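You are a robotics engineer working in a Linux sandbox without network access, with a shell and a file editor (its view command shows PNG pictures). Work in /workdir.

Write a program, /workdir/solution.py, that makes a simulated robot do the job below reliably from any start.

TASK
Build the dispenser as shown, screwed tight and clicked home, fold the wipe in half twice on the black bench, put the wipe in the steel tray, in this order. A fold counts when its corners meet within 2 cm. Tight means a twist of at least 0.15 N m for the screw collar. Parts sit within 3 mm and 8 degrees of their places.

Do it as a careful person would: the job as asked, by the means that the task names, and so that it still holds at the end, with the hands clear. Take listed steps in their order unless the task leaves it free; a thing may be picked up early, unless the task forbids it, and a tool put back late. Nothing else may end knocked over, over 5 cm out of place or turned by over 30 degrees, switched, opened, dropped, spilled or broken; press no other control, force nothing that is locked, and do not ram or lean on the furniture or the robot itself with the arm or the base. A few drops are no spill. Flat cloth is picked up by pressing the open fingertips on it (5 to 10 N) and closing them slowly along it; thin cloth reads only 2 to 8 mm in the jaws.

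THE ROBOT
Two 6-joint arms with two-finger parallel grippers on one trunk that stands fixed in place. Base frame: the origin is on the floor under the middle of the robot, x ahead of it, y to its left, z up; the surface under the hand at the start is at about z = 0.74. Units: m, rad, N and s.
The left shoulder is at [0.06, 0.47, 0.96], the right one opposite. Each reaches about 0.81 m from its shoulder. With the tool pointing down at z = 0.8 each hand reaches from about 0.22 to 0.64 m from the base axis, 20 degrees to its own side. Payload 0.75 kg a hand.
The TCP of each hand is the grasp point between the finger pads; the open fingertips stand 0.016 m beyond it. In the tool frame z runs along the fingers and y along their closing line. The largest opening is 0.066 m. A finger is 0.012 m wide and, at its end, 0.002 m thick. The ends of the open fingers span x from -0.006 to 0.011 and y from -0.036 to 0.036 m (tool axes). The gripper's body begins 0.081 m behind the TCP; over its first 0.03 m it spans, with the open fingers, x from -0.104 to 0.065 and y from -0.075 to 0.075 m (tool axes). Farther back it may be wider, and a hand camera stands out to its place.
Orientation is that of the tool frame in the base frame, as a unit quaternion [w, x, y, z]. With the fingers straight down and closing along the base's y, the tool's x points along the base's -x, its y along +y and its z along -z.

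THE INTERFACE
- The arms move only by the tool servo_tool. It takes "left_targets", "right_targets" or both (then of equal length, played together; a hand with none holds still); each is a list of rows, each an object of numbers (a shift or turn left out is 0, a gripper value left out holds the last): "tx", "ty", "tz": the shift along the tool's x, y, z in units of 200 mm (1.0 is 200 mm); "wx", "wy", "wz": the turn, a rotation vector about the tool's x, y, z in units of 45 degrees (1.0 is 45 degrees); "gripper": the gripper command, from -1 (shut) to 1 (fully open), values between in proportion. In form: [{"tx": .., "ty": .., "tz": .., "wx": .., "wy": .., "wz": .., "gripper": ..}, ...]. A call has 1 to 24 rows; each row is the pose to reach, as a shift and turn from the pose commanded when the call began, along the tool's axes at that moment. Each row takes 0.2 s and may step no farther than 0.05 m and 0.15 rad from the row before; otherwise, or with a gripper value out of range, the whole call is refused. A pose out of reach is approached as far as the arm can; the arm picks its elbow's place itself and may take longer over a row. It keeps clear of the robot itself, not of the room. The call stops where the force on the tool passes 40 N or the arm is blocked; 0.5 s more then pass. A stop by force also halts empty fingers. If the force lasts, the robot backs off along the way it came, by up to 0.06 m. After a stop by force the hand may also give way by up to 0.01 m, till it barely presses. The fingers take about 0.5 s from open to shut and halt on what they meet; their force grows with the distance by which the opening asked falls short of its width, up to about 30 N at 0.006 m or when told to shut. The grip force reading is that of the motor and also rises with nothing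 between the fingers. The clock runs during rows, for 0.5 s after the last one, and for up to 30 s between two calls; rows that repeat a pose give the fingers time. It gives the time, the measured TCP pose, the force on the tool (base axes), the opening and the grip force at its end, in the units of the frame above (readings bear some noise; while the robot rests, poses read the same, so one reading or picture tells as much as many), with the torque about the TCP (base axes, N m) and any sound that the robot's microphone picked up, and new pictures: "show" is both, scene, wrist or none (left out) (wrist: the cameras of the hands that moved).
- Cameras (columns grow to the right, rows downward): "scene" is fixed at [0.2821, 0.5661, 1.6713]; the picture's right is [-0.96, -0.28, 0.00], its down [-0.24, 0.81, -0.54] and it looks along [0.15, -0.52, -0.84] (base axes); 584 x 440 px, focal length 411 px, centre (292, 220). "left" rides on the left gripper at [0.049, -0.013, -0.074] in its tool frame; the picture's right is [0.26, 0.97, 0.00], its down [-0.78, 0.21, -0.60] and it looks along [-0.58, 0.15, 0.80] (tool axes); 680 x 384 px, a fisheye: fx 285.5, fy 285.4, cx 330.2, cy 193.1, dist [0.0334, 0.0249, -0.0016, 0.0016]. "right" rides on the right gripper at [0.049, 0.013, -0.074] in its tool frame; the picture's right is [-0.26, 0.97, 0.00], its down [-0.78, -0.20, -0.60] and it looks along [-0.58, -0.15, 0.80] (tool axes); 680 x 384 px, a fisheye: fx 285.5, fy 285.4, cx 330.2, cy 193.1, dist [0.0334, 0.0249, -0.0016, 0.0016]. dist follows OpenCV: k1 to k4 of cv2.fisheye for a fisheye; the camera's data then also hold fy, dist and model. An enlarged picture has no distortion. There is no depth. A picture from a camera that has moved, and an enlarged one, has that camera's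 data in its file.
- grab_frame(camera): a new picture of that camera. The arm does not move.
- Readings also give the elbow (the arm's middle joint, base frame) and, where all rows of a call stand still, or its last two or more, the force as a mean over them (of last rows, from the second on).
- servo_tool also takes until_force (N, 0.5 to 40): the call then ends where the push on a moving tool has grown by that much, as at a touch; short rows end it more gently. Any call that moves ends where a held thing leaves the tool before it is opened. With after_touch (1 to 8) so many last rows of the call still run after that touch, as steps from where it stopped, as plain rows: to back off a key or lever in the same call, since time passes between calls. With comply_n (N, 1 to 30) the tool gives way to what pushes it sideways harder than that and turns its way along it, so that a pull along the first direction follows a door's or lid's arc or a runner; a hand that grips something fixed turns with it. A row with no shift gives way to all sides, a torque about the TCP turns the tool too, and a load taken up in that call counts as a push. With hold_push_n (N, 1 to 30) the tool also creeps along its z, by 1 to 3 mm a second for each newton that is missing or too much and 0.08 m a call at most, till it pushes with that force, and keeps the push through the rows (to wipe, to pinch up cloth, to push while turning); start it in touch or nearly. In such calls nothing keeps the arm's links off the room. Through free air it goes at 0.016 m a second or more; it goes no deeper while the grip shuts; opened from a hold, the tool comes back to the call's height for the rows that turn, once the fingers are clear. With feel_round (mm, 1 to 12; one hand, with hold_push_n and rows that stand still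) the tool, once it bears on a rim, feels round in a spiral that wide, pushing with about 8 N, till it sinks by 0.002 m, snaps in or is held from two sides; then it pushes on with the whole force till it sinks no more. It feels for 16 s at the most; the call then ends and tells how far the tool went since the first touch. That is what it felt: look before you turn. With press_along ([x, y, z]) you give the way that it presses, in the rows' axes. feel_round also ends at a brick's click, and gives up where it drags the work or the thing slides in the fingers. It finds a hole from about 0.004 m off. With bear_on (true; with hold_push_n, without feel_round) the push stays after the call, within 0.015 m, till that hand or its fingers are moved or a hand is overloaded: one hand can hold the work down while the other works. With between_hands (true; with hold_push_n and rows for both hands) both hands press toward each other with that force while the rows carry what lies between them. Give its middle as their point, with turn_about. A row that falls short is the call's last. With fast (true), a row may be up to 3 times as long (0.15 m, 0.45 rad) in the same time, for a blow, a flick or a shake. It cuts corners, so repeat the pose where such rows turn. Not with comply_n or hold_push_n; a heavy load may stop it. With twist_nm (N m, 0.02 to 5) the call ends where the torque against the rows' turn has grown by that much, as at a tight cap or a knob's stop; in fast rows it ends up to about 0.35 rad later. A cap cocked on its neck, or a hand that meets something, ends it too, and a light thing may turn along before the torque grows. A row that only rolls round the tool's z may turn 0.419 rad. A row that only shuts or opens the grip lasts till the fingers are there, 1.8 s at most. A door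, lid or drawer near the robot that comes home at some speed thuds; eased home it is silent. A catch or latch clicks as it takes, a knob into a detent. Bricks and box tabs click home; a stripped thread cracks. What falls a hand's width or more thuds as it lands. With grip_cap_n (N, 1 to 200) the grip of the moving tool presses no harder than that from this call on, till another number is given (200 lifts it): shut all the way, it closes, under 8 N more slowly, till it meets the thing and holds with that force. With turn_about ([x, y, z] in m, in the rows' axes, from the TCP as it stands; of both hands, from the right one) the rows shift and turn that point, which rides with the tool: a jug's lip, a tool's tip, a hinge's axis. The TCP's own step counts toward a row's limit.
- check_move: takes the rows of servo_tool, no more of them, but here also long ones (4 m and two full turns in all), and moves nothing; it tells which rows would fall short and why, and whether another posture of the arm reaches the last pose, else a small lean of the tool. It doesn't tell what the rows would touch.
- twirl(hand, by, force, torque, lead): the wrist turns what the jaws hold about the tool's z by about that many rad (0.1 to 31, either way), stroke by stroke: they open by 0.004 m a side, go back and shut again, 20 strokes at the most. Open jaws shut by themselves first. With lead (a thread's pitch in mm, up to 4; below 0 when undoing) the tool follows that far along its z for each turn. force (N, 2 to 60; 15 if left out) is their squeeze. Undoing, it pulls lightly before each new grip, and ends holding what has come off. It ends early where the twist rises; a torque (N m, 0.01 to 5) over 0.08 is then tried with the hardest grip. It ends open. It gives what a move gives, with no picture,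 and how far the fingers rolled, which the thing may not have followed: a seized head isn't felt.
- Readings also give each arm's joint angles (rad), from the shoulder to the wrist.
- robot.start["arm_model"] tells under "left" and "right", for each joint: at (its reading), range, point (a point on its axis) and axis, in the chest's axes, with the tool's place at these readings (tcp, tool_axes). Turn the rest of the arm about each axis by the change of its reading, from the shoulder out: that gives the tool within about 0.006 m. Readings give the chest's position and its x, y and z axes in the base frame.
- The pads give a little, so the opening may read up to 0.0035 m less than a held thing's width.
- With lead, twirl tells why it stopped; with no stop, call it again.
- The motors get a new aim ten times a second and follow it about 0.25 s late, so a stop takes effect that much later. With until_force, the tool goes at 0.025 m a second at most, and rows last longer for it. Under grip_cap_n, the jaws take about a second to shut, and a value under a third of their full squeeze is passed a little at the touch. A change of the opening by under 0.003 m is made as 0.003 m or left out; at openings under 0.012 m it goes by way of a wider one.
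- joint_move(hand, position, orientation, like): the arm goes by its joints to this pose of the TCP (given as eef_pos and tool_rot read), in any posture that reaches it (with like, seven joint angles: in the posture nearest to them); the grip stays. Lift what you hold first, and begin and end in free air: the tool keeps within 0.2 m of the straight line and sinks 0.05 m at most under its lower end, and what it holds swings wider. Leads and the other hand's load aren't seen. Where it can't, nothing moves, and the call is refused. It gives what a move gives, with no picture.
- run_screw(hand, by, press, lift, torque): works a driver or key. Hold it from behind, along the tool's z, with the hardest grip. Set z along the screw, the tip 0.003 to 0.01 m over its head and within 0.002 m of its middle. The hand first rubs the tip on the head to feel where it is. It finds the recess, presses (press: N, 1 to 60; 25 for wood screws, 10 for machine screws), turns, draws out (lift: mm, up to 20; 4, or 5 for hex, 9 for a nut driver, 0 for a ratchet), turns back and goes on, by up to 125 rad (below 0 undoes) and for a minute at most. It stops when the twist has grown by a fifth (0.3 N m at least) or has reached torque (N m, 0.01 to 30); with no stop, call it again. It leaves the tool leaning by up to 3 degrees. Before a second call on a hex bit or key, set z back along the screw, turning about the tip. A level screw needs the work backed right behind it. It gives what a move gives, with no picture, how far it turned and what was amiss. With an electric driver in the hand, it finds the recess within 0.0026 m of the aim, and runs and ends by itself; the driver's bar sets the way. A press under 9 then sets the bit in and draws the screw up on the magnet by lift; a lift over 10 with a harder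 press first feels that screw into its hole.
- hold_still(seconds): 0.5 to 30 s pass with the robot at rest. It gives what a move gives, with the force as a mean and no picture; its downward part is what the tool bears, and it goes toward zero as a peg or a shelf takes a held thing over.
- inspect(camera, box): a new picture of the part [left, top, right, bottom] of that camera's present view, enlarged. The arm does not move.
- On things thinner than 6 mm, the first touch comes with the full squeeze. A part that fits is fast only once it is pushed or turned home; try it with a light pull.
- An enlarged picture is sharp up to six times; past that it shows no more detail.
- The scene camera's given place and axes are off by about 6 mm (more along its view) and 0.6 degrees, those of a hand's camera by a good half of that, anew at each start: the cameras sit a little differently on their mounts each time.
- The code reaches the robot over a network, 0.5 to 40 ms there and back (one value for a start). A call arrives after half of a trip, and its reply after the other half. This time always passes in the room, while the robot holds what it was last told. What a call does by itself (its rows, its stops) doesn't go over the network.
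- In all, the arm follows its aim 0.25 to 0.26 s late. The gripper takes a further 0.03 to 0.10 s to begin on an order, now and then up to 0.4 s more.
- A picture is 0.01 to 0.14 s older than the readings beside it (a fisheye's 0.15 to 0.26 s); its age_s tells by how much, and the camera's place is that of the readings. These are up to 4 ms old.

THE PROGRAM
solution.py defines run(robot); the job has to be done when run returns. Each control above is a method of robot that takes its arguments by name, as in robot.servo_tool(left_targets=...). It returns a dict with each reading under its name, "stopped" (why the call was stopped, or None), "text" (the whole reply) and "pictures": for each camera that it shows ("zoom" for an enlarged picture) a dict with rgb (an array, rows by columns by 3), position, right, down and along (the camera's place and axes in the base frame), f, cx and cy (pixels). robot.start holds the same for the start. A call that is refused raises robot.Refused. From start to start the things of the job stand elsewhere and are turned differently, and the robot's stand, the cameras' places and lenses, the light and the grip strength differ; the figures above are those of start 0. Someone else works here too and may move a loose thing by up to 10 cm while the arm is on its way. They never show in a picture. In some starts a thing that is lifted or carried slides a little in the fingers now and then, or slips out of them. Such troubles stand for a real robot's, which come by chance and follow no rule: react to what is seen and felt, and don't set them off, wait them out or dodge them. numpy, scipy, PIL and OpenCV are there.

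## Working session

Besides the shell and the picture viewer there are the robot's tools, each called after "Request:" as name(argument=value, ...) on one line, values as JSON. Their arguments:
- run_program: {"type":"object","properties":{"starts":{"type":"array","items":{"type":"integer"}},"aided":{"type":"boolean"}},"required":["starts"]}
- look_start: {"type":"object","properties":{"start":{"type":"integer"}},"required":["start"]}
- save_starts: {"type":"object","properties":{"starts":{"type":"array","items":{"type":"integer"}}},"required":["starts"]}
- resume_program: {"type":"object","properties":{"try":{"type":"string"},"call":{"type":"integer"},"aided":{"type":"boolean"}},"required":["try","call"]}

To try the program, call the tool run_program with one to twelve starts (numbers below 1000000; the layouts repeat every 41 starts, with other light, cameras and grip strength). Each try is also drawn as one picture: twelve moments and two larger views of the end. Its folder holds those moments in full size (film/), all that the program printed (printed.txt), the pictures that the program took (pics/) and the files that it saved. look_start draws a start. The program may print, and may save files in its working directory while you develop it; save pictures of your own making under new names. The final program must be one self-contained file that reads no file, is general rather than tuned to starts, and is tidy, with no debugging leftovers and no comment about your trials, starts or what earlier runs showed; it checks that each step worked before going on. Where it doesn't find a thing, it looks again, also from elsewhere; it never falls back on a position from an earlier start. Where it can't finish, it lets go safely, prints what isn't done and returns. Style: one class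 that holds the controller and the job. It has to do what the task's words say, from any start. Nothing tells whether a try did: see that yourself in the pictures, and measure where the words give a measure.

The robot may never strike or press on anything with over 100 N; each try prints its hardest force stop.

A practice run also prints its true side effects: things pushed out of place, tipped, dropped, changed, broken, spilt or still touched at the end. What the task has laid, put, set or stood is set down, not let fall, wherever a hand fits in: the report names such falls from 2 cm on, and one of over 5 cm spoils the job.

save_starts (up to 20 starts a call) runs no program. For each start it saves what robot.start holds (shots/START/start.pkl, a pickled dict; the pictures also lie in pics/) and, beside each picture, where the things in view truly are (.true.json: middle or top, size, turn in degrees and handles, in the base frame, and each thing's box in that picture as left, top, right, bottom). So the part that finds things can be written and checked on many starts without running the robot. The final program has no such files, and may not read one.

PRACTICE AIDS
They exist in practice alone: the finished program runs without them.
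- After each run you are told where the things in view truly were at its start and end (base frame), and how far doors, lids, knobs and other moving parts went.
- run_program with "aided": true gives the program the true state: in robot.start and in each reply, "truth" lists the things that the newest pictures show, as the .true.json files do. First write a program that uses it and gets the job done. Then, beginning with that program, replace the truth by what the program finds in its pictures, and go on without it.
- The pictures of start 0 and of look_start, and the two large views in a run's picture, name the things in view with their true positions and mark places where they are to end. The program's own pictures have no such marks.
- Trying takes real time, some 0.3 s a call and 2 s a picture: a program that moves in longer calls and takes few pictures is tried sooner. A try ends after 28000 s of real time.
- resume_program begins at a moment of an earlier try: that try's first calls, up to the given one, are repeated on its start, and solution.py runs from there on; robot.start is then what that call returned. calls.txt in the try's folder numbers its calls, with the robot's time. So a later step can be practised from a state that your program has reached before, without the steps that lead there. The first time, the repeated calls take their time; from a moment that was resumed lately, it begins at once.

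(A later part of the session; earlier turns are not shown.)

View /workdir/tmp/m.jpg

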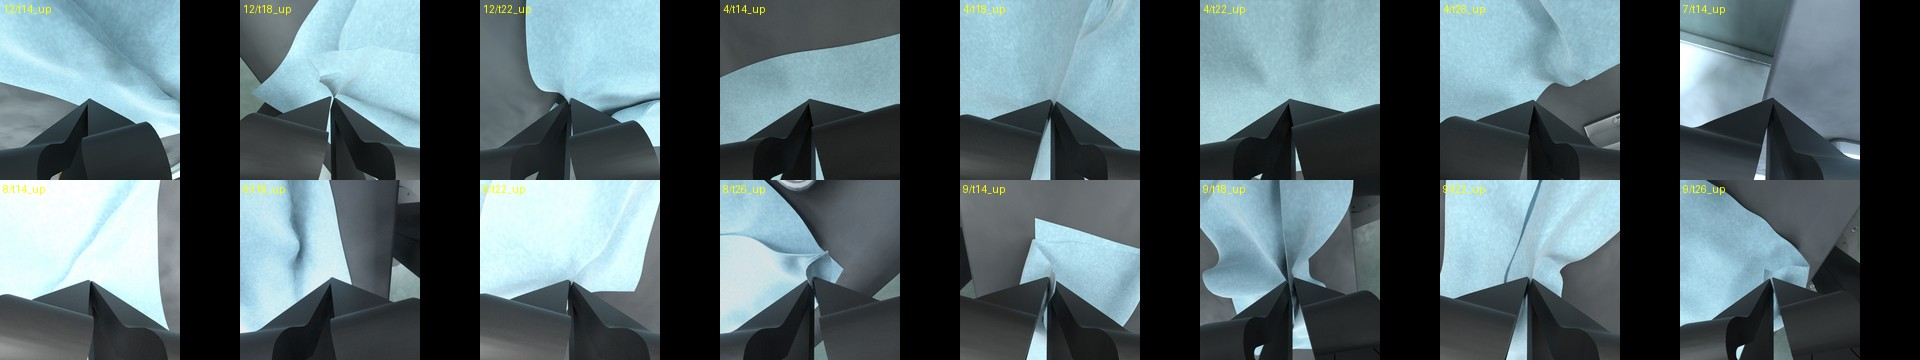

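```bash
cd /workdir && ls && wc -l src/*.py dev/*.py
```

```text
dev
pics
runs
shots
solution.py
src
start0
tmp
tools
   105 src/00_head.py
    72 src/05_shapes.py
   121 src/06_parts.py
    34 src/10_class.py
   227 src/20_arm.py
   223 src/30_vision.py
   199 src/40_survey.py
   106 src/50_plan.py
   466 src/60_build.py
   392 src/70_wipe.py
     6 dev/asm1.py
     1 dev/cache.py
    53 dev/cloth1.py
    45 dev/cloth10.py
    46 dev/cloth11.py
    47 dev/cloth12.py
    48 dev/cloth13.py
    69 dev/cloth14.py
    45 dev/cloth2.py
    54 dev/cloth3.py
    18 dev/cloth4.py
    55 dev/cloth5.py
    54 dev/cloth6.py
    23 dev/cloth7.py
    45 dev/cloth8.py
    21 dev/cloth9.py
    43 dev/cloth_util.py
    15 dev/fine1.py
    15 dev/fine2.py
    27 dev/grip1.py
    19 dev/peck1.py
     6 dev/plan1.py
    21 dev/plan2.py
    29 dev/spy.py
    15 dev/survey0.py
    55 dev/util.py
  2820 total
```

```bash
cd /workdir && cat tmp/06_parts_032.py && cat tmp/70_wipe_032.py
```

```text
def square(z, half):
    return ring(z, 0, (half, half), count=4)


def labels(half_width, distance, heights):
    """Outlines of the bands of a label on each of four walls."""
    return [np.array([[distance, -half_width, low], [distance, half_width, low], [distance, half_width, high],
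                      [distance, -half_width, high]]) / 1000 @ turn(Z * wall * np.pi / 2).T
            for wall in range(4) for low, high in zip(heights, heights[1:])]


FORMS = {
    'bottle': shape([np.vstack([lathe((0, 1.9), (2, 3.85), (67.3, 3.85), (69.3, 2.35), half=(22.2, 22.2)),
                                ring(72, 15.1)]), lathe((72, 15.1), (85, 15.2), (85.9, 14.7))],
                    [ring(85.9, 9)] + labels(20.1, 26.15, (27.6, 53.3, 59.8)), middle=43, hue=(34, 14), sides=4,
                    marks=[(square(62, 27), 1)], blur=4),
    'pump': shape([lathe((-72.4, 2.8), (-30.2, 2.8)), lathe((-30.2, 2.8), (-24.1, 7.6), (0, 7.6)),
                   lathe((0, 14.5), (2.1, 14.5)), lathe((2.1, 6.2), (33.2, 6.2), (33.7, 5.7)),
                   lathe((33.7, 3.2), (40, 3.2), (40.5, 2.7))], middle=-16, sides=1,
                  rest=pose(Z * 0.0143, turn(Y * np.radians(80.9))),
                  marks=[(ring(7, 0, (21, 2.8), (-50, 0), 4), 1), (ring(13, 0, (13, 7.6), (-14, 0), 4), 1),
                         (ring(13, 0, (2, 14), (1, 0), 4), 1), (ring(18, 0, (16, 4), (20, 0), 4), 1)]),
    'stem': shape([lathe((33.7, 3.2), (39.3, 3.2), (40.5, 2))], [ring(40.5, 2), ring(39.3, 3.2), ring(33.7, 5.45)],
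                  middle=36),
    'collar': shape([lathe((0, 20.9), (10.8, 20.9), (13.1, 20.6), (13.8, 20.3))], [ring(13.7, 20.4), ring(13.8, 7.35)],
                    middle=7, hue=(0, 16), marks=[(ring(10, 21), 1)], blur=3),
    'sleeve': shape([lathe((0, 10.5), (0.6, 11.15), (24.5, 11.15), (25.1, 10.55))],
                    [ring(25.1, 10.55), ring(25.1, 7.4), ring(24.5, 6.8)], [ring(0.6, 6.8)], mouth=(0.0245, 0.0065),
                    middle=12.5, hue=(152, 25), marks=[(ring(16, 12), 1)], blur=3),
    'dish': shape([lathe((0, 7), (8.5, 22.8), (20, 23.55))],
                  [ring(20, 23.55), ring(20, 22.2)], [ring(13.5, 17)], mouth=(0.02, 0.0217), middle=14,
                  marks=[(ring(20, 23.5), 1)]),
    'cover': shape([lathe((0, 27.2), (12.2, 27.2), (13.95, 26.45), (14.7, 24.7))], middle=7.5, hue=(214, 20),
                   marks=[(ring(10, 27.5), 1)], blur=3),
    'nest': shape([block((-32, 32), (-46.2, 46.2), (0, 1.6)), block((-32.1, 32.1), (-32.1, 32.1), (1.6, 21.5))],
                  [square(21.5, 32.1), square(21.5, 28)], middle=15, sides=2,
                  marks=[(square(21.5, 32), 1), (ring(1.6, 0, (32, 46), count=4), 1)]),
    'stand': shape([lathe((0, 28), (4.8, 28)), lathe((4.8, 14), (78.9, 14))],
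                   [ring(4.8, 28), ring(78.9, 14), ring(78.9, 9.1)], middle=40,
                   marks=[(ring(4.8, 28), 1), (ring(78.9, 14), 1), (ring(78.9, 9.1), -1)]),
    'tray': shape([lathe((0, 6), (22, 10), half=(100, 100))], [ring(22, 10, (100, 100))], middle=11, sides=4,
                  marks=[(ring(22, 10, (100, 100)), 1)], blur=4),
    'leaflet': shape([np.vstack([block((-96, 96), (-210, 210), (0,)), block((-2, 2), (-210, 210), (265,))])],
                     middle=100, sides=2, marks=[(ring(0, 0, (96, 210), count=4), 1)], blur=5),
    'wipe': shape([block((-152, 152), (-152, 152), (0, 1))], hue=(195, 30), sides=4, marks=[(square(1, 152), 1)],
                  blur=12),
    'corner': shape([], [np.array([[0, 0, 1], [22, 0, 1], [0, 0, 1], [0, 22, 1]]) / 1000], middle=1, sides=1,
                    marks=[(np.array([[0, 0, 1], [30, 0, 1], [0, 30, 1]]) / 1000, 1.6)], blur=1.5),
}

# The hand in its tool frame; the finger is the one on the side of +y, with the jaws shut.
FINGER = [np.vstack([block((-1, 9), (0, 2), (16,)), block((-27, 20), (6, 25), (-50,))]),
          block((-28, 28), (6, 27), (-78, -47))]
PALM = [block((-22, 22), (-78, 78), (-108, -75)), block((15, 66), (-26, 26), (-97, -68)),
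        block((-117, -20), (-27, 27), (-142, -94)), block((-42, 42), (-42, 42), (-250, -85))]
PAD = np.array([0.0035, 0, 0.012])       # middle of the gripping ends of the fingers
HUB = np.array([0, 0, 0.012])            # the point between them that stays put when the wrist rolls
TIP = np.array([0.004, 0, FINGERTIP])    # middle of the fingertips
FINGER_FACES, PALM_FACES = [faces(body) for body in FINGER], [faces(body) for body in PALM]
FINGER_SKIN, PALM_SKIN = [np.vstack([surface_points(body, 0.014) for body in bodies]) for bodies in (FINGER, PALM)]
ROBOT_STAND = surface_points(block((120, 185), (-620, 620), (740, 835)), 0.02)

# Where a part may be gripped: height on its axis and width there. It is fitted with the first of these grips.
GRIPS = {'bottle': [(0.078, 0.029)], 'pump': [(0.019, 0.012), (-0.014, 0.0145), (-0.040, 0.005)],
         'collar': [(0.007, 0.040)], 'sleeve': [(0.014, 0.021)], 'dish': [(0.014, 0.046)], 'cover': [(0.007, 0.053)]}

# The dispenser from the bottom up. A part is aimed at onto, to within play, and ends seat above that one's origin. So
# far above the seat it clears the work (clear) and may catch on an edge (rim). A push fit is pressed at its floor.
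STEPS = {
    'bottle': Record(onto='nest', play=0.003, seat=0.004, clear=0.0175, rim=0.0175, floor=None),
    'pump': Record(onto='bottle', play=0.006, seat=0.086, clear=0.0725, rim=0.0725, floor=None),
    'collar': Record(onto='stem', play=0.0018, seat=-0.003, clear=0.0435, rim=0.025, floor=None),
    'sleeve': Record(onto='stem', play=0.0016, seat=0.005, clear=0.0355, rim=0.0287, floor=None),
    'dish': Record(onto='stem', play=0.0015, seat=0.0337, clear=0.0068, rim=0.0068, floor=0.0135),
    'cover': Record(onto='dish', play=0.002, seat=0.0137, clear=0.0063, rim=0.0063, floor=0.0147),
}
AWKWARD = 5.0                   # a part whose grasp costs more than this is first moved to a better spot
LEAD = 0.003 / (2 * np.pi)      # how far the collar sinks for each radian
COLLAR_HOME = -0.009            # its height over the pump's origin when it is right down
NEST_SETBACK = 0.207            # how far behind the bench's front edge the nest is bolted down
SIDE = 0.303                    # of the open wipe
HALVED = np.array([[0, 1, 0], [0, -1, 0], [1, -1, 0], [1, 1, 0]]) * [0.145, SIDE / 2, 0]
LEANS = np.array([(x, y, 0) for x in np.arange(-8, 9) * 0.15 for y in np.arange(-8, 9) * 0.15 if np.hypot(x, y) < 1.25])
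CELL = 0.005                    # of the map of the room over the bench
MAP_ORIGIN, MAP_SIZE = np.array([0.05, -0.65, BENCH]), np.array([180, 260, 70])
# Points on the hand, the room that each needs, and how far it moves along y as the jaws open.
HAND_PROBES = np.array([(*point, 0.018, 0) for body in PALM for point in surface_points(body, 0.026)]
                       + [(*point * [1, side, 1], 0.004, side / 2) for body in FINGER for point in surface_points(body, 0.02)
                          for side in (1, -1)])

# How a hand handles a part of the wipe. Each leg of its way has stops, a speed and how far round its target it then looks.
# A stop is given from that target: the fingertips' place (along the wipe's side, across toward the other hand, up), their
# swivel, their lean (along, across) and how much that lean matters.
FIRST_FOLD = Record(
    gap=SIDE / 2, facing=(1, 1, 0), opening=0.052, bite=(0.011, 0.011, 0), slide=(0.011, 0.011, 0), lean=(0, 0, 0), care=2,
    slack=0.02, drift=0.016,
    legs=[([(-0.038, 0.015, 0.325, 0.8, 0, 0, 1)], 0.02, 0), ([(0.152, 0.015, 0.125, 0.8, 0, 0, 1)], 0.044, 0),
          ([(0.12, 0.015, 0.1, 0.6, 0, 0, 1), (0.078, 0.015, 0.066, 0.4, 0, 0, 1)], 0.02, 0.045),
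          ([(0.042, 0.016, 0.046, 0.1, 0, 0, 1), (0.013, 0.014, 0.02, 0, 0, 0, 2)], 0.012, 0)])
SECOND_FOLD = Record(
    gap=0.0725, facing=(1, 1, 0), opening=OPENING, bite=(0.01, 0.01, 0), slide=(0.012, 0.012, 0), lean=(0.6, 0.6, 0), care=3,
    haul=0.09, slack=0.024, drift=-0.012,
    legs=[([(0.28, 0.016, 0.045, 0, 0, 0.6, 2)], 0.02, 0),
          ([(0.215, 0.016, 0.08, 0.15, 0, 0.7, 2), (0.152, 0.016, 0.085, 0.35, 0.2, 0.7, 2)], 0.02, 0.06),
          ([(0.098, 0.016, 0.07, 0.55, 0.4, 0.7, 1)], 0.02, 0.03),
          ([(0.062, 0.016, 0.042, 0.65, 0.55, 0.6, 1), (0.037, 0.016, 0.02, 0.7, 0.6, 0.6, 3)], 0.012, 0)])
TRAY_LAYING = Record(
    gap=np.inf, facing=(1, 1, 0), opening=OPENING, bite=(0.012, 0.012, 0), slide=(0.01, 0.01, 0), lean=(0, 0, 0), care=2,
    slack=0.024, drift=0,
    legs=[([(0.19, 0.19, 0.045, 0, 0, 0, 1)], 0.014, 0),
          ([(0.11, 0.11, 0.045, 0, 0, 0, 1), (0.05, 0.05, 0.03, 0, 0, 0, 1), (0.015, 0.015, 0.014, 0, 0, 0, 2)], 0.014, 0)])

    # ------------------------------------------------------------------ seeing the wipe

    @staticmethod
    def paleness(view, colours):
        """How much brighter and bluer than the bench in a view these colours are: about 1 for the wipe."""
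        pixels = view.rgb[::4, ::4].reshape(-1, 3)
        share = pixels[:, 1] / np.percentile(pixels[:, 1], 98)
        ratios = np.log((colours + 5) / (np.median(pixels[np.abs(share - 0.48) < 0.17], axis=0) + 5))
        red, green, blue = np.moveaxis(ratios, -1, 0)
        return np.maximum(green, 0.1 * green) + 1.4 * np.maximum(green + blue - 2 * red, 0)

    def cloth(self, views, centre, reach, cell):
        """Points of the largest pale patch on the bench within reach of a centre, and points seen to be bare."""
        counts = np.full(2, 4 * int(reach / cell / 2))
        origin = centre[:2] - (counts - 1) * cell / 2
        points = np.dstack([origin + np.moveaxis(np.indices(counts), 0, 2) * cell, np.full(counts, BENCH)])
        votes = 0
        for view in views:
            image, weight = self.chart(view, origin, cell, counts, BENCH + 0.003)
            votes += weight * np.sign(self.paleness(view, cv2.GaussianBlur(image, (0, 0), 0.8)) - 0.5)
        free = (self.room_at(points) > 0) & (np.abs(apply(inverse(self.places['tray'].pose), points)).max(2) > 0.112)
        patches, _ = ndimage.label(ndimage.binary_opening((votes > 0) & free))
        return points[patches == np.bincount(patches.ravel(), minlength=2)[1:].argmax() + 1], points[votes < 0]

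    def find_wipe(self):
        """Look down on the wipe and renew the places of its corners."""
        arm, centre = self.right, self.wipe.mean(0)
        way = azimuth(centre - arm.shoulder)
        spot = arm.shoulder + heading(way) * np.clip(norm((centre - arm.shoulder)[:2]) - 0.12, 0.3, 0.45)
        self.park(self.left)
        views = self.tour(arm, [(*spot[:2], 0.97, way + yaw, lean, way) for yaw, lean in ((0.6, 0), (0, -0.35), (-0.6, 0))])
        points, _ = self.cloth(views, centre, 0.32, 0.002)
        self.show_cloth('wipe', views, centre, 0.32, 0.002, points)  # dev
        first = self.bisector(self.corner(self.wipe, 0, 1)) + np.pi
        first += wrap(np.radians(cv2.minAreaRect(points[:, :2].astype(np.float32))[2] + 45) - first, np.pi / 2)
        step = -np.sign(np.linalg.det(self.corner(self.wipe, 0, 1))) * np.pi / 2
        self.wipe = np.array([self.apex(points, heading(first + i * step)) for i in range(4)])

    @staticmethod
    def apex(points, outward):
        """Where the two edges meet that bound the points at a right-angled corner."""
        sides = [heading(azimuth(outward) + way * np.pi / 4) for way in (-1, 1)]
        near = points[points @ outward > (points @ outward).max() - 0.018]
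        return Z * BENCH + sum(side * np.percentile(near @ side, 99) for side in sides)

    def find_corner(self, arm, corner, reach):
        """How far from its supposed place the hand's camera shows a corner of the wipe, or None if it doesn't."""
        view, point = self.look(arm), corner[:3, 3]
        points, bare = self.cloth([view], point, reach + 0.025, 0.001)
        self.show_cloth('corner', [view], point, reach + 0.025, 0.001, points)  # dev
        if len(points) < 300:
            return None
        apex = self.apex(points, -heading(self.bisector(corner)))
        return apex - point if np.sum(norm(bare - apex) < 0.015) > 300 and norm(apex - point) < reach else None

    # ------------------------------------------------------------------ planning for the wipe

    @staticmethod
    def corner(outline, index, other):
        """The frame of a corner of an outline: its y runs along the edge to the other corner, its x along the second."""
        edges = unit(outline[[(2 * index - other) % 4, other % 4]] - outline[index])
        return pose(outline[index], np.vstack([edges, Z]).T)

    @staticmethod
    def crease(outline):
        """The frame at the middle of the side between an outline's last two corners; its x points inward."""
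        along = unit(outline[3] - outline[2])
        inward = np.cross(along, Z) * np.sign(np.cross(along, Z) @ (outline[0] - outline[2]))
        return pose(outline[2:].mean(0), turn(Z * azimuth(inward)))

    @staticmethod
    def bisector(corner):
        return azimuth(corner[:, 0] + corner[:, 1])

    @staticmethod
    def tiptoe(point, yaw, leans):
        """Tool poses with the fingertips at a point; a lean is a level vector, as long as the fingers lean that way."""
        T = np.zeros((*np.shape(leans)[:-1], 4, 4)) + np.eye(4)
        T[..., :3, :3] = Rotation.from_rotvec(np.cross(leans, Z)).as_matrix() @ downward(yaw)
        return shifted(T, point - T[..., :3, :3] @ TIP + Z * 0.005 * np.abs(T[..., 2, :1]))

    def map_room(self):
        """Note for each cell over the bench how far it is from the nearest thing."""
        tops, rim = np.full(MAP_SIZE[:2], -1), apply(self.places['tray'].pose, resample(FORMS['tray'].lines[0], CELL)[0])
        cells = np.clip(np.round((np.vstack([self.obstacles('tray'), rim]) - MAP_ORIGIN) / CELL).astype(int), 0, MAP_SIZE - 1)
        np.maximum.at(tops, tuple(cells[:, :2].T), cells[:, 2])
        self.room = ndimage.distance_transform_edt(ndimage.grey_closing(tops, 5)[..., None] < np.arange(MAP_SIZE[2])) * CELL

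    def room_at(self, points):
        cells = np.clip(((points - MAP_ORIGIN) / CELL + 0.5).astype(int), 0, MAP_SIZE - 1)
        return self.room[cells[..., 0], cells[..., 1], cells[..., 2]]

    def stance(self, arm, corner, gap, spots, yaw, leans, costs, opening=0.02):
        """The cheapest of these leans with which the fingertips can stand at spots in a corner's frame.

        The hand keeps within gap of the corner on the side of the other hand.
        """
        probes = HAND_PROBES[:, :3] + np.outer(HAND_PROBES[:, 4], Y * opening)
        for point in apply(corner, spots):
            T = self.tiptoe(point, yaw, leans)
            q, strain = self.joints(arm, T), self.strain(arm, T)
            costs = costs + strain ** 2 + 100 * (strain > 0.95) * strain + 100 * (np.abs(q[:, 5] - q[:, 0] + yaw) > np.pi)
            chosen = costs < costs.min() + 50
            T, q, leans, costs = T[chosen], q[chosen], leans[chosen], costs[chosen]
            hand = probes @ T[:, :3, :3].transpose(0, 2, 1) + T[:, None, :3, 3]
            pitch = q[:, 1:3].sum(1, keepdims=True)
< truncated lines 219-296 >
...Record(cost=cost + route.cost, routes=[route], result=apply(target @ inverse(source), outline))
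        return best

    def plan_second_fold(self, outline, limit=100):
        """How to turn one end of the halved wipe over onto the other; corners 0 and 1 are those of its open side."""
        best = Record(cost=np.inf)
        for end in ([0, 3], [1, 2]):
            sources = sorted(end, key=lambda i: -outline[i, 1])
            targets = [i ^ 1 for i in sources]
            after = outline + unit(outline[sources[0]] - outline[targets[0]]) * SECOND_FOLD.haul
            after[sources] = (after[sources] + after[targets]) / 2
            room = self.spare_room(after)
            if room > 0.008:
                result = after[sorted(targets) + end[::-1]]
                cost = 0.02 / room + self.plan_laying(result + self.crease(result)[:3, 0] * 0.025, limit).cost
                plan = self.plan_routes(outline, after, sources, targets, SECOND_FOLD, min(limit, best.cost) - cost)
                if plan.cost < np.inf:
                    best = Record(cost=plan.cost + cost, routes=plan.routes, result=result)
        return best

    def plan_first_fold(self, outline):
        """How to lift the open wipe by one side, lay half of it down and bring that side back onto the other."""
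        best, places = Record(cost=100), []
        for x, y, yaw in np.mgrid[0.22:0.62:0.02, -0.24:0.2:0.02, -np.pi:np.pi:np.pi / 12].reshape(3, -1).T:
            after = apply(pose((x, y, BENCH), turn(Z * yaw)), HALVED)
            room = self.spare_room(after)
            if room > 0.015:
                places.append((0.04 / room, after))
        for cost, after in sorted(places, key=lambda place: norm(place[1].mean(0)[:2] - [0.45, 0]))[:500]:
            cost += self.plan_second_fold(after, best.cost - cost).cost
            for i in range(4):
                sources, targets = ([i, (i + 1) % 4], [0, 1]) if outline[i, 1] > outline[(i + 1) % 4, 1] else ([(i + 1) % 4, i], [1, 0])
                change = wrap(azimuth(after[1] - after[0]) - azimuth(outline[(i + 1) % 4] - outline[i]))
                if abs(change) < 2.0 and cost < best.cost:
                    plan = self.plan_routes(outline, after, sources, targets, FIRST_FOLD, best.cost - cost)
                    if plan.cost + cost < best.cost:
                        best = Record(cost=plan.cost + cost, routes=plan.routes, result=after)
        return best

    # ------------------------------------------------------------------ handling the wipe

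    @staticmethod
    def displaced(stance, shift):
        return Record(**{**vars(stance), 'point': stance.point + shift})

    def touch_down(self, arm, goal):
        """Set the open fingertips on the bench and bear on them."""
        self.move(arm, shifted(goal, Z * 0.012), speed=0.01, relax=True)
        self.settle(arm, shifted(goal, Z * 0.012), TIP, 0.0015)
        self.move(arm, shifted(goal, -Z * 0.001), speed=0.005, free=False, steady=True)
        for _ in range(4):
            before = self.tool(arm)
            self.press(arm, TIP, 4)
            self.note('touch', arm.name, offset(goal, before, TIP)[:3], offset(goal, self.tool(arm), TIP)[:3], 'roll', self.tool(arm)[2, 1], arm.force)  # dev
            if offset(before, self.tool(arm), TIP)[2] > -0.0012:
                break

    def gather(self, routes):
        """Shut the jaws slowly along the bench, giving way inward as the corners rise between them."""
        starts = [self.tool(route.arm) for route in routes]
        for _ in range(4):
            widths, moves = np.r_[np.arange(0, max(route.arm.width for route in routes), 0.005)[::-1], 0, 0], []
            for route, start in zip(routes, starts):
                arm, slide = route.arm, route.source[:3, :3] @ route.style.slide
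                openings = np.minimum(widths, arm.width)
                path = [self.joints(arm, shifted(start, slide * (1 - opening / route.style.opening))) for opening in openings]
                moves.append((arm, path + self.loading(arm, TIP, 3), openings))
            if not self.drive(moves, free=False, steady=True, grip_cap_n=200)['stopped']:
                break

    def posture(self, stance):
        return self.joints(stance.arm, self.tiptoe(stance.point, stance.yaw, stance.lean))

    def carry(self, stops, speed=0.016):
        """Move the hands together through the stops, each a list of stances; the fingertips go straight."""
        arms, postures, rows = [stance.arm for stance in stops[0]], np.array([list(map(self.posture, stop)) for stop in stops]), []
        for before, after in zip(postures, postures[1:]):
            ends = [(self.tool(arm, a), self.tool(arm, b)) for arm, a, b in zip(arms, before, after)]
            for share in self.eased(max(max(norm(offset(A, B, TIP)[:3]) / speed, angle_between(A, B) / max(0.08, 2.4 * speed)) for A, B in ends)):
                poses = map(self.tool, arms, before + share * (after - before))
                rows.append([self.joints(arm, shifted(T, apply(A + share * (B - A) - T, TIP))) for arm, T, (A, B) in zip(arms, poses, ends)])
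        paths = np.swapaxes(rows, 0, 1)
        for _ in range(4):
            if not self.drive([(arm, path, None) for arm, path in zip(arms, paths)], free=False)['stopped']:
                return
            paths = paths[:, sum(norm(path - arm.q) for arm, path in zip(arms, paths)).argmin():]
        raise Mishap('a hand is blocked')

    def follow(self, routes, stops, speed, watch):
        """Move the hands on through these stops of their routes; with watch their cameras end on the targets."""
        stances = [[(self.watching if watch and stop is stops[-1] else self.passing)(route, stop) for route in routes] for stop in stops]
        self.note('stances', *[[(round(s.cost, 1), round(np.degrees(s.yaw)), *(np.linalg.solve(r.target[:3, :3], s.lean)[:2] * 100).round().astype(int).tolist()) for r, s in zip(routes, both)] for both in stances])  # dev
        self.carry([[route.stance for route in routes]] + stances, speed)
        for route, stance in zip(routes, stances[-1]):
            route.stance = stance

    def straddle(self, route):
        """Set a hand's fingertips on either side of what it is to pinch."""
        arm, stance = route.arm, self.pinching(route)
        self.travel(arm, self.tiptoe(stance.point + Z * 0.035, stance.yaw, stance.lean), route.style.opening)
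        miss = self.find_corner(arm, route.source, 0.04)
        if miss is not None:
            route.source = shifted(route.source, miss)
        stance = route.stance = self.pinching(route)
        self.note('stance', arm.name, stance.point, 'yaw', np.degrees(stance.yaw), 'lean', stance.lean @ heading(self.bisector(route.source)), 'cost', stance.cost, 'seen', miss)  # dev
        self.touch_down(arm, self.tiptoe(stance.point, stance.yaw, stance.lean))

    def pinch(self, routes):
        """Take hold of the wipe where the routes begin and lift it a little."""
        for _ in range(4):
            for route in routes:
                self.straddle(route)
            self.probe('wipe', 'set')  # dev
            self.gather(routes)
            self.probe('wipe', 'shut')  # dev
            down = [self.displaced(route.stance, apply(self.tool(route.arm), TIP) - route.stance.point) for route in routes]
            for route, stance in zip(routes, down):
                route.stance = self.displaced(stance, route.source[:3, :3] @ [0.005, 0, 0.035])
            self.carry([down, [route.stance for route in routes]], 0.012)
            for route in routes:
                self.anchor(route.arm)
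            self.probe('wipe', 'held')  # dev
            routes = [route for route in routes if not 0.0006 < route.arm.width < 0.012]
            if not routes:
                return
        raise Mishap("the wipe can't be pinched")

    def release(self, routes):
        """Open the jaws no more than the cloth needs and draw the fingers out of it."""
        self.call('servo_tool', **{route.arm.name + '_targets': [{'gripper': self.grip_value(route.style.slack)}] * 3 for route in routes})
        self.carry([[route.stance for route in routes],
                    [self.displaced(route.stance, Z * 0.015 - self.tool(route.arm)[:3, 2] * 0.035) for route in routes]], 0.01)
        self.probe('wipe', 'laid', [routes[0].arm])  # dev

    def aim_at_corners(self, routes, reach):
        """Look where the corners lie that the held ones are to meet."""
        misses = np.array([self.seen(route, self.find_corner(route.arm, route.target, reach)) for route in routes])
        along = unit(sum(route.target[:3, 0] for route in routes))
        ahead = np.outer(misses @ along, along)
        for route, shift in zip(routes, ahead + (misses - ahead).mean(0)):
            route.target = shifted(route.target, shift)

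    def bring(self, plan):
        """Pinch the wipe, follow the planned routes and let go."""
        routes = plan.routes
        self.routes = routes  # dev
        self.pinch(routes)
        for stops, speed, reach in routes[0].style.legs:
            self.follow(routes, stops, speed, reach > 0)
            self.probe('wipe', 'leg')  # dev
            if reach:
                self.aim_at_corners(routes, reach)
        for stance in (route.stance for route in routes):
            self.settle(stance.arm, self.tiptoe(stance.point, stance.yaw, stance.lean), TIP, 0.002)
        self.probe('wipe', 'down')  # dev
        self.release(routes)

    def plan_smoothing(self, corner, across):
        """The best stance of either hand for walking along a side of the folded wipe to a corner."""
        spots, options = [(x, across, 0) for x in (0.09, 0.02)], []
        for arm in self.arms:
            way = azimuth(corner[:3, 3] - arm.shoulder)
            for yaw in way + wrap(azimuth(corner[:, 1]) - way + np.array([0, np.pi])):
                leans = np.outer(np.arange(-20, 21) * 0.05, heading(yaw))
                options.append(self.stance(arm, corner, np.inf, spots, yaw, leans, norm(leans) ** 2, 0.058))
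        return min(options, key=lambda option: option.cost)

    def smooth(self, corner, across, roll=0.06):
        """Walk the fingertips from the crease to a corner: the rear one pins the wipe while the other strokes ahead."""
        stance, ahead = self.plan_smoothing(corner, across), -corner[:3, 0]
        arm, openings = stance.arm, np.linspace(0.013, 0.063, 10)
        start = self.tiptoe(stance.point, stance.yaw, stance.lean)
        self.note('smooth', arm.name, stance.cost, stance.lean)  # dev
        self.travel(arm, shifted(start, Z * 0.04), openings[0])
        self.touch_down(arm, shifted(start, Z * 0.003))
        rear = stance.point - ahead * openings[0] / 2
        for step in range(3):
            way = 1 - 2 * (step % 2)
            pin = rear + ahead * (step // 2 * np.ptp(openings) + step % 2 * openings[-1])
            pin[2] = BENCH + offset(start, self.tool(arm), TIP)[2] - abs(self.tool(arm)[2, 1]) * arm.width / 2 - 0.001
            widths = np.pad(openings[::way], 1, 'edge')
            path = [self.joints(arm, turned(shifted(start, pin - stance.point + ahead * way * width / 2), np.cross(ahead, Z) * way * roll, pin))
                    for width in widths]
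            self.drive([(arm, path + self.loading(arm, TIP, 3), widths)], free=False)
            T = self.tool(arm)  # dev
            self.note('walk', step, *sorted([apply(inverse(corner) @ T, TIP + Y * s * arm.width / 2) for s in (1, -1)], key=lambda p: -p[0]), arm.force)  # dev
        self.rise(arm, 0.04)

    def peering(self, corner, arms):
        """The best stance for looking at a corner from outside, where the edges of its layers show."""
        options, inward = [], self.bisector(corner)
        for arm in arms:
            way = azimuth(corner[:3, 3] - arm.shoulder)
            for skew in (-0.5, 0, 0.5):
                costs = 4 * norm(LEANS - 0.3 * heading(inward)) ** 2 + 2 * skew ** 2
                options.append(self.stance(arm, corner, np.inf, [(-0.015, -0.015, 0.035)], way + wrap(inward + skew - way), LEANS, costs, OPENING))
        return min(options, key=lambda option: option.cost)

    def astride(self, corner, pin, spot):
        """The best stance of either hand with a fingertip on each of two spots in a corner's frame."""
        line, options = corner[:3, :3] @ (spot - pin), []
        for arm in self.arms:
            way = azimuth(corner[:3, 3] - arm.shoulder)
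            for yaw in way + wrap(azimuth(line) - way + np.array([-0.5, 0.5]) * np.pi):
                leans = np.outer(np.arange(-20, 21) * 0.05, heading(yaw))
                options.append(self.stance(arm, corner, np.inf, [(pin + spot) / 2], yaw, leans, norm(leans) ** 2, norm(line)))
        return min(options, key=lambda option: option.cost)

    def stroke(self, corner, pin, start, end, hover=0.0):
        """Pin the wipe with one fingertip while the other slides from start to end, all given in a corner's frame."""
        pin, start, end = (np.r_[spot[:2], 0] for spot in (pin, start, end))
        stance = self.astride(corner, pin, max(start, end, key=lambda spot: norm(spot - pin)))
        arm, lean, poses = stance.arm, stance.lean @ heading(stance.yaw), []
        spots = np.linspace(start, end, int(norm(end - start) / 0.005) + 2)
        for spot in spots:
            line = corner[:3, :3] @ (spot - pin)
            yaw = stance.yaw + wrap(azimuth(line) + np.pi / 2 - stance.yaw, np.pi)
            point = apply(corner, (pin + spot) / 2) + heading(yaw) * np.clip(lean / 30, -0.005, 0.005)
            poses.append(turned(self.tiptoe(point, yaw, heading(yaw) * lean), np.cross(unit(line), Z) * hover, apply(corner, pin)))
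        widths = np.clip(norm(spots - pin) - 0.002, 0.013, OPENING)
        self.note('stroke', arm.name, stance.cost, lean, pin[:2], start[:2], end[:2])  # dev
        self.make_way(arm, corner)
        self.travel(arm, shifted(poses[0], Z * 0.035), widths[0])
        self.touch_down(arm, shifted(poses[0], Z * 0.002))
        self.probe('wipe', 'touch', [arm])  # dev
        shift = offset(poses[0], self.tool(arm), TIP)[:3] - Z * 0.0005
        path = [self.joints(arm, shifted(T, shift)) for T in poses + poses[-1:]]
        self.drive([(arm, path + self.loading(arm, TIP, 3), np.r_[widths, widths[-1]])], free=False, steady=True)
        self.note('stroked', *[apply(inverse(corner) @ self.tool(arm), TIP + Y * s * (arm.width / 2 + 0.001)) for s in (1, -1)], arm.force)  # dev
        self.probe('wipe', 'slid', [arm])  # dev
        self.move(arm, shifted(self.tool(arm), Z * 0.03), speed=0.008, free=False, steady=True)

    def make_way(self, arm, corner):
        """Take the other hand away if it is near a corner where this one is to work."""
        other = self.arms[arm is self.left]
        if norm(self.tool(other)[:3, 3] - corner[:3, 3]) < 0.27:
            self.park(other)

    def show_cloth(self, *words): pass  # dev
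```

```bash
cd /workdir && sed -n 95,182p tmp/70_wipe_032.py
```

```text
        """The cheapest of these leans with which the fingertips can stand at spots in a corner's frame.

        The hand keeps within gap of the corner on the side of the other hand.
        """
        probes = HAND_PROBES[:, :3] + np.outer(HAND_PROBES[:, 4], Y * opening)
        for point in apply(corner, spots):
            T = self.tiptoe(point, yaw, leans)
            q, strain = self.joints(arm, T), self.strain(arm, T)
            costs = costs + strain ** 2 + 100 * (strain > 0.95) * strain + 100 * (np.abs(q[:, 5] - q[:, 0] + yaw) > np.pi)
            chosen = costs < costs.min() + 50
            T, q, leans, costs = T[chosen], q[chosen], leans[chosen], costs[chosen]
            hand = probes @ T[:, :3, :3].transpose(0, 2, 1) + T[:, None, :3, 3]
            pitch = q[:, 1:3].sum(1, keepdims=True)
            forearm = (T[:, :3, 3] - arm.lengths[2] * T[:, :3, 2]
                       - np.arange(0, 0.25, 0.04)[:, None, None] * (heading(q[:, 0]) * np.sin(pitch) + Z * np.cos(pitch)))
            room = np.minimum((self.room_at(hand) - HAND_PROBES[:, 3]).min(1), self.room_at(forearm).min(0) - 0.05)
            room = np.minimum(room, gap - ((hand - corner[:3, 3]) @ corner[:3, 1]).max(1))
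            floor = (hand[..., 2] - HAND_PROBES[:, 3]).min(1) - BENCH + 0.012
            lack = np.maximum(0, -np.minimum(room, floor))
            costs = costs + 0.5 * np.exp(-np.maximum(room, 0) / 0.01) + 100 * (lack > 0) + 1e4 * lack
        best = costs.argmin()
        return Record(arm=arm, point=apply(corner, spots[0]), yaw=yaw, lean=leans[best], cost=costs[best])

    def pinching(self, route):
        """The stance for pinching the wipe at the start of a route, with both fingertips down."""
        source, style, options = route.source, route.style, []
        spots, wanted = np.add(style.bite, [(0, 0, 0), style.slide]), source[:3, :3] @ style.lean
        for skew in (-0.2, 0, 0.2):
            leans = np.outer(np.arange(-20, 21) * 0.05, heading(route.yaw + skew))
            options.append(self.stance(route.arm, source, style.gap, spots, route.yaw + skew, leans,
                                       style.care * norm(leans - wanted) ** 2 + 12 * skew ** 2, style.opening))
        return min(options, key=lambda option: option.cost)

    def passing(self, route, stop):
        """The stance at a stop of a hand's route."""
        target, (*spot, swivel, along, across, care) = route.target, stop
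        yaw = route.yaw + route.turn + swivel * np.sign(np.linalg.det(target))
        leans = (LEANS + [along, across, 0]) @ target[:3, :3].T
        stance = self.stance(route.arm, target, route.style.gap, [spot], yaw, leans, care * norm(LEANS) ** 2)
        return self.displaced(stance, target[:3, 0] * route.style.drift * (stance.lean @ target[:3, 0]))

    def watching(self, route, stop):
        """A stance at this stop from which the hand's camera shows the bench round the route's target."""
        here, options = self.tool(route.arm), []
        view, spots = self.imagine(route.arm, here), apply(route.target, lathe((0, 15), (0, 40))[::6])
        for change in np.mgrid[-2:3, -1:2, -1:2].reshape(3, -1).T * 0.3:
            stance = self.passing(route, np.add(stop, [0, 0, 0, *change, 0]))
            seen = self.in_sight(view, apply(here @ inverse(self.tiptoe(stance.point, stance.yaw, stance.lean)), spots))
            stance.cost += change @ change + 5 * np.mean(~seen)
            options.append(stance)
        return min(options, key=lambda option: option.cost)

    def plan_route(self, arm, source, target, style, limit):
        """How a hand, either way round, can bring a part of the wipe from source to target at a cost under the limit."""
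        best, way = Record(cost=np.inf), azimuth(source[:3, 3] - arm.shoulder)
        for yaw in way + wrap(azimuth(source[:3, :3] @ style.facing) - way + np.array([0, np.pi])):
            route = Record(arm=arm, source=source, target=target, style=style, yaw=yaw, cost=0,
                           turn=wrap(azimuth(target[:, 1]) - azimuth(source[:, 1])))
            ends = [stops[-1] for stops, _, _ in style.legs]
            for stop in (ends[-1], None, *ends[:-1][:2]):
                if route.cost < min(limit, best.cost):
                    route.cost += (self.passing(route, stop) if stop else self.pinching(route)).cost
            if route.cost < min(limit, best.cost):
                best = route
        return best

    def plan_routes(self, before, after, sources, targets, style, limit):
        """How both hands can bring two corners of one outline to two corners of another."""
        plan = Record(cost=0, routes=[])
        for arm, way in zip(self.arms, (1, -1)):
            plan.routes.append(self.plan_route(arm, self.corner(before, *sources[::way]), self.corner(after, *targets[::way]),
                                               style, limit - plan.cost))
            plan.cost += plan.routes[-1].cost
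        return plan

    def spare_room(self, outline):
        """How far the wipe would lie from the things on the bench and from its front edge."""
        rim = resample(outline, 0.015)[0]
        return min(self.room_at(rim).min(), outline[:, 0].min() - self.places['nest'].pose[0, 3] + NEST_SETBACK)

    def plan_laying(self, outline, limit=100):
        """How to draw the folded wipe by its closed corner over the rim of the tray and into its middle."""
        best, tray, source = Record(cost=np.inf), self.places['tray'].pose, self.corner(outline, 2, 3)
        for way in np.pi / 2 + wrap(azimuth(tray[:, 0]), np.pi / 2) + np.array([-0.6, 0.6]):
            change = wrap(way - self.bisector(source))
            target = pose(tray[:3, 3] - heading(way) * 0.105, turn(Z * change) @ source[:3, :3])
            tail = apply(source, (0.07, 0.07, 0)) - target[:3, 3]
            cost = 2 * change ** 2 + 30 * np.cross(tail, heading(way))[2] ** 2
```

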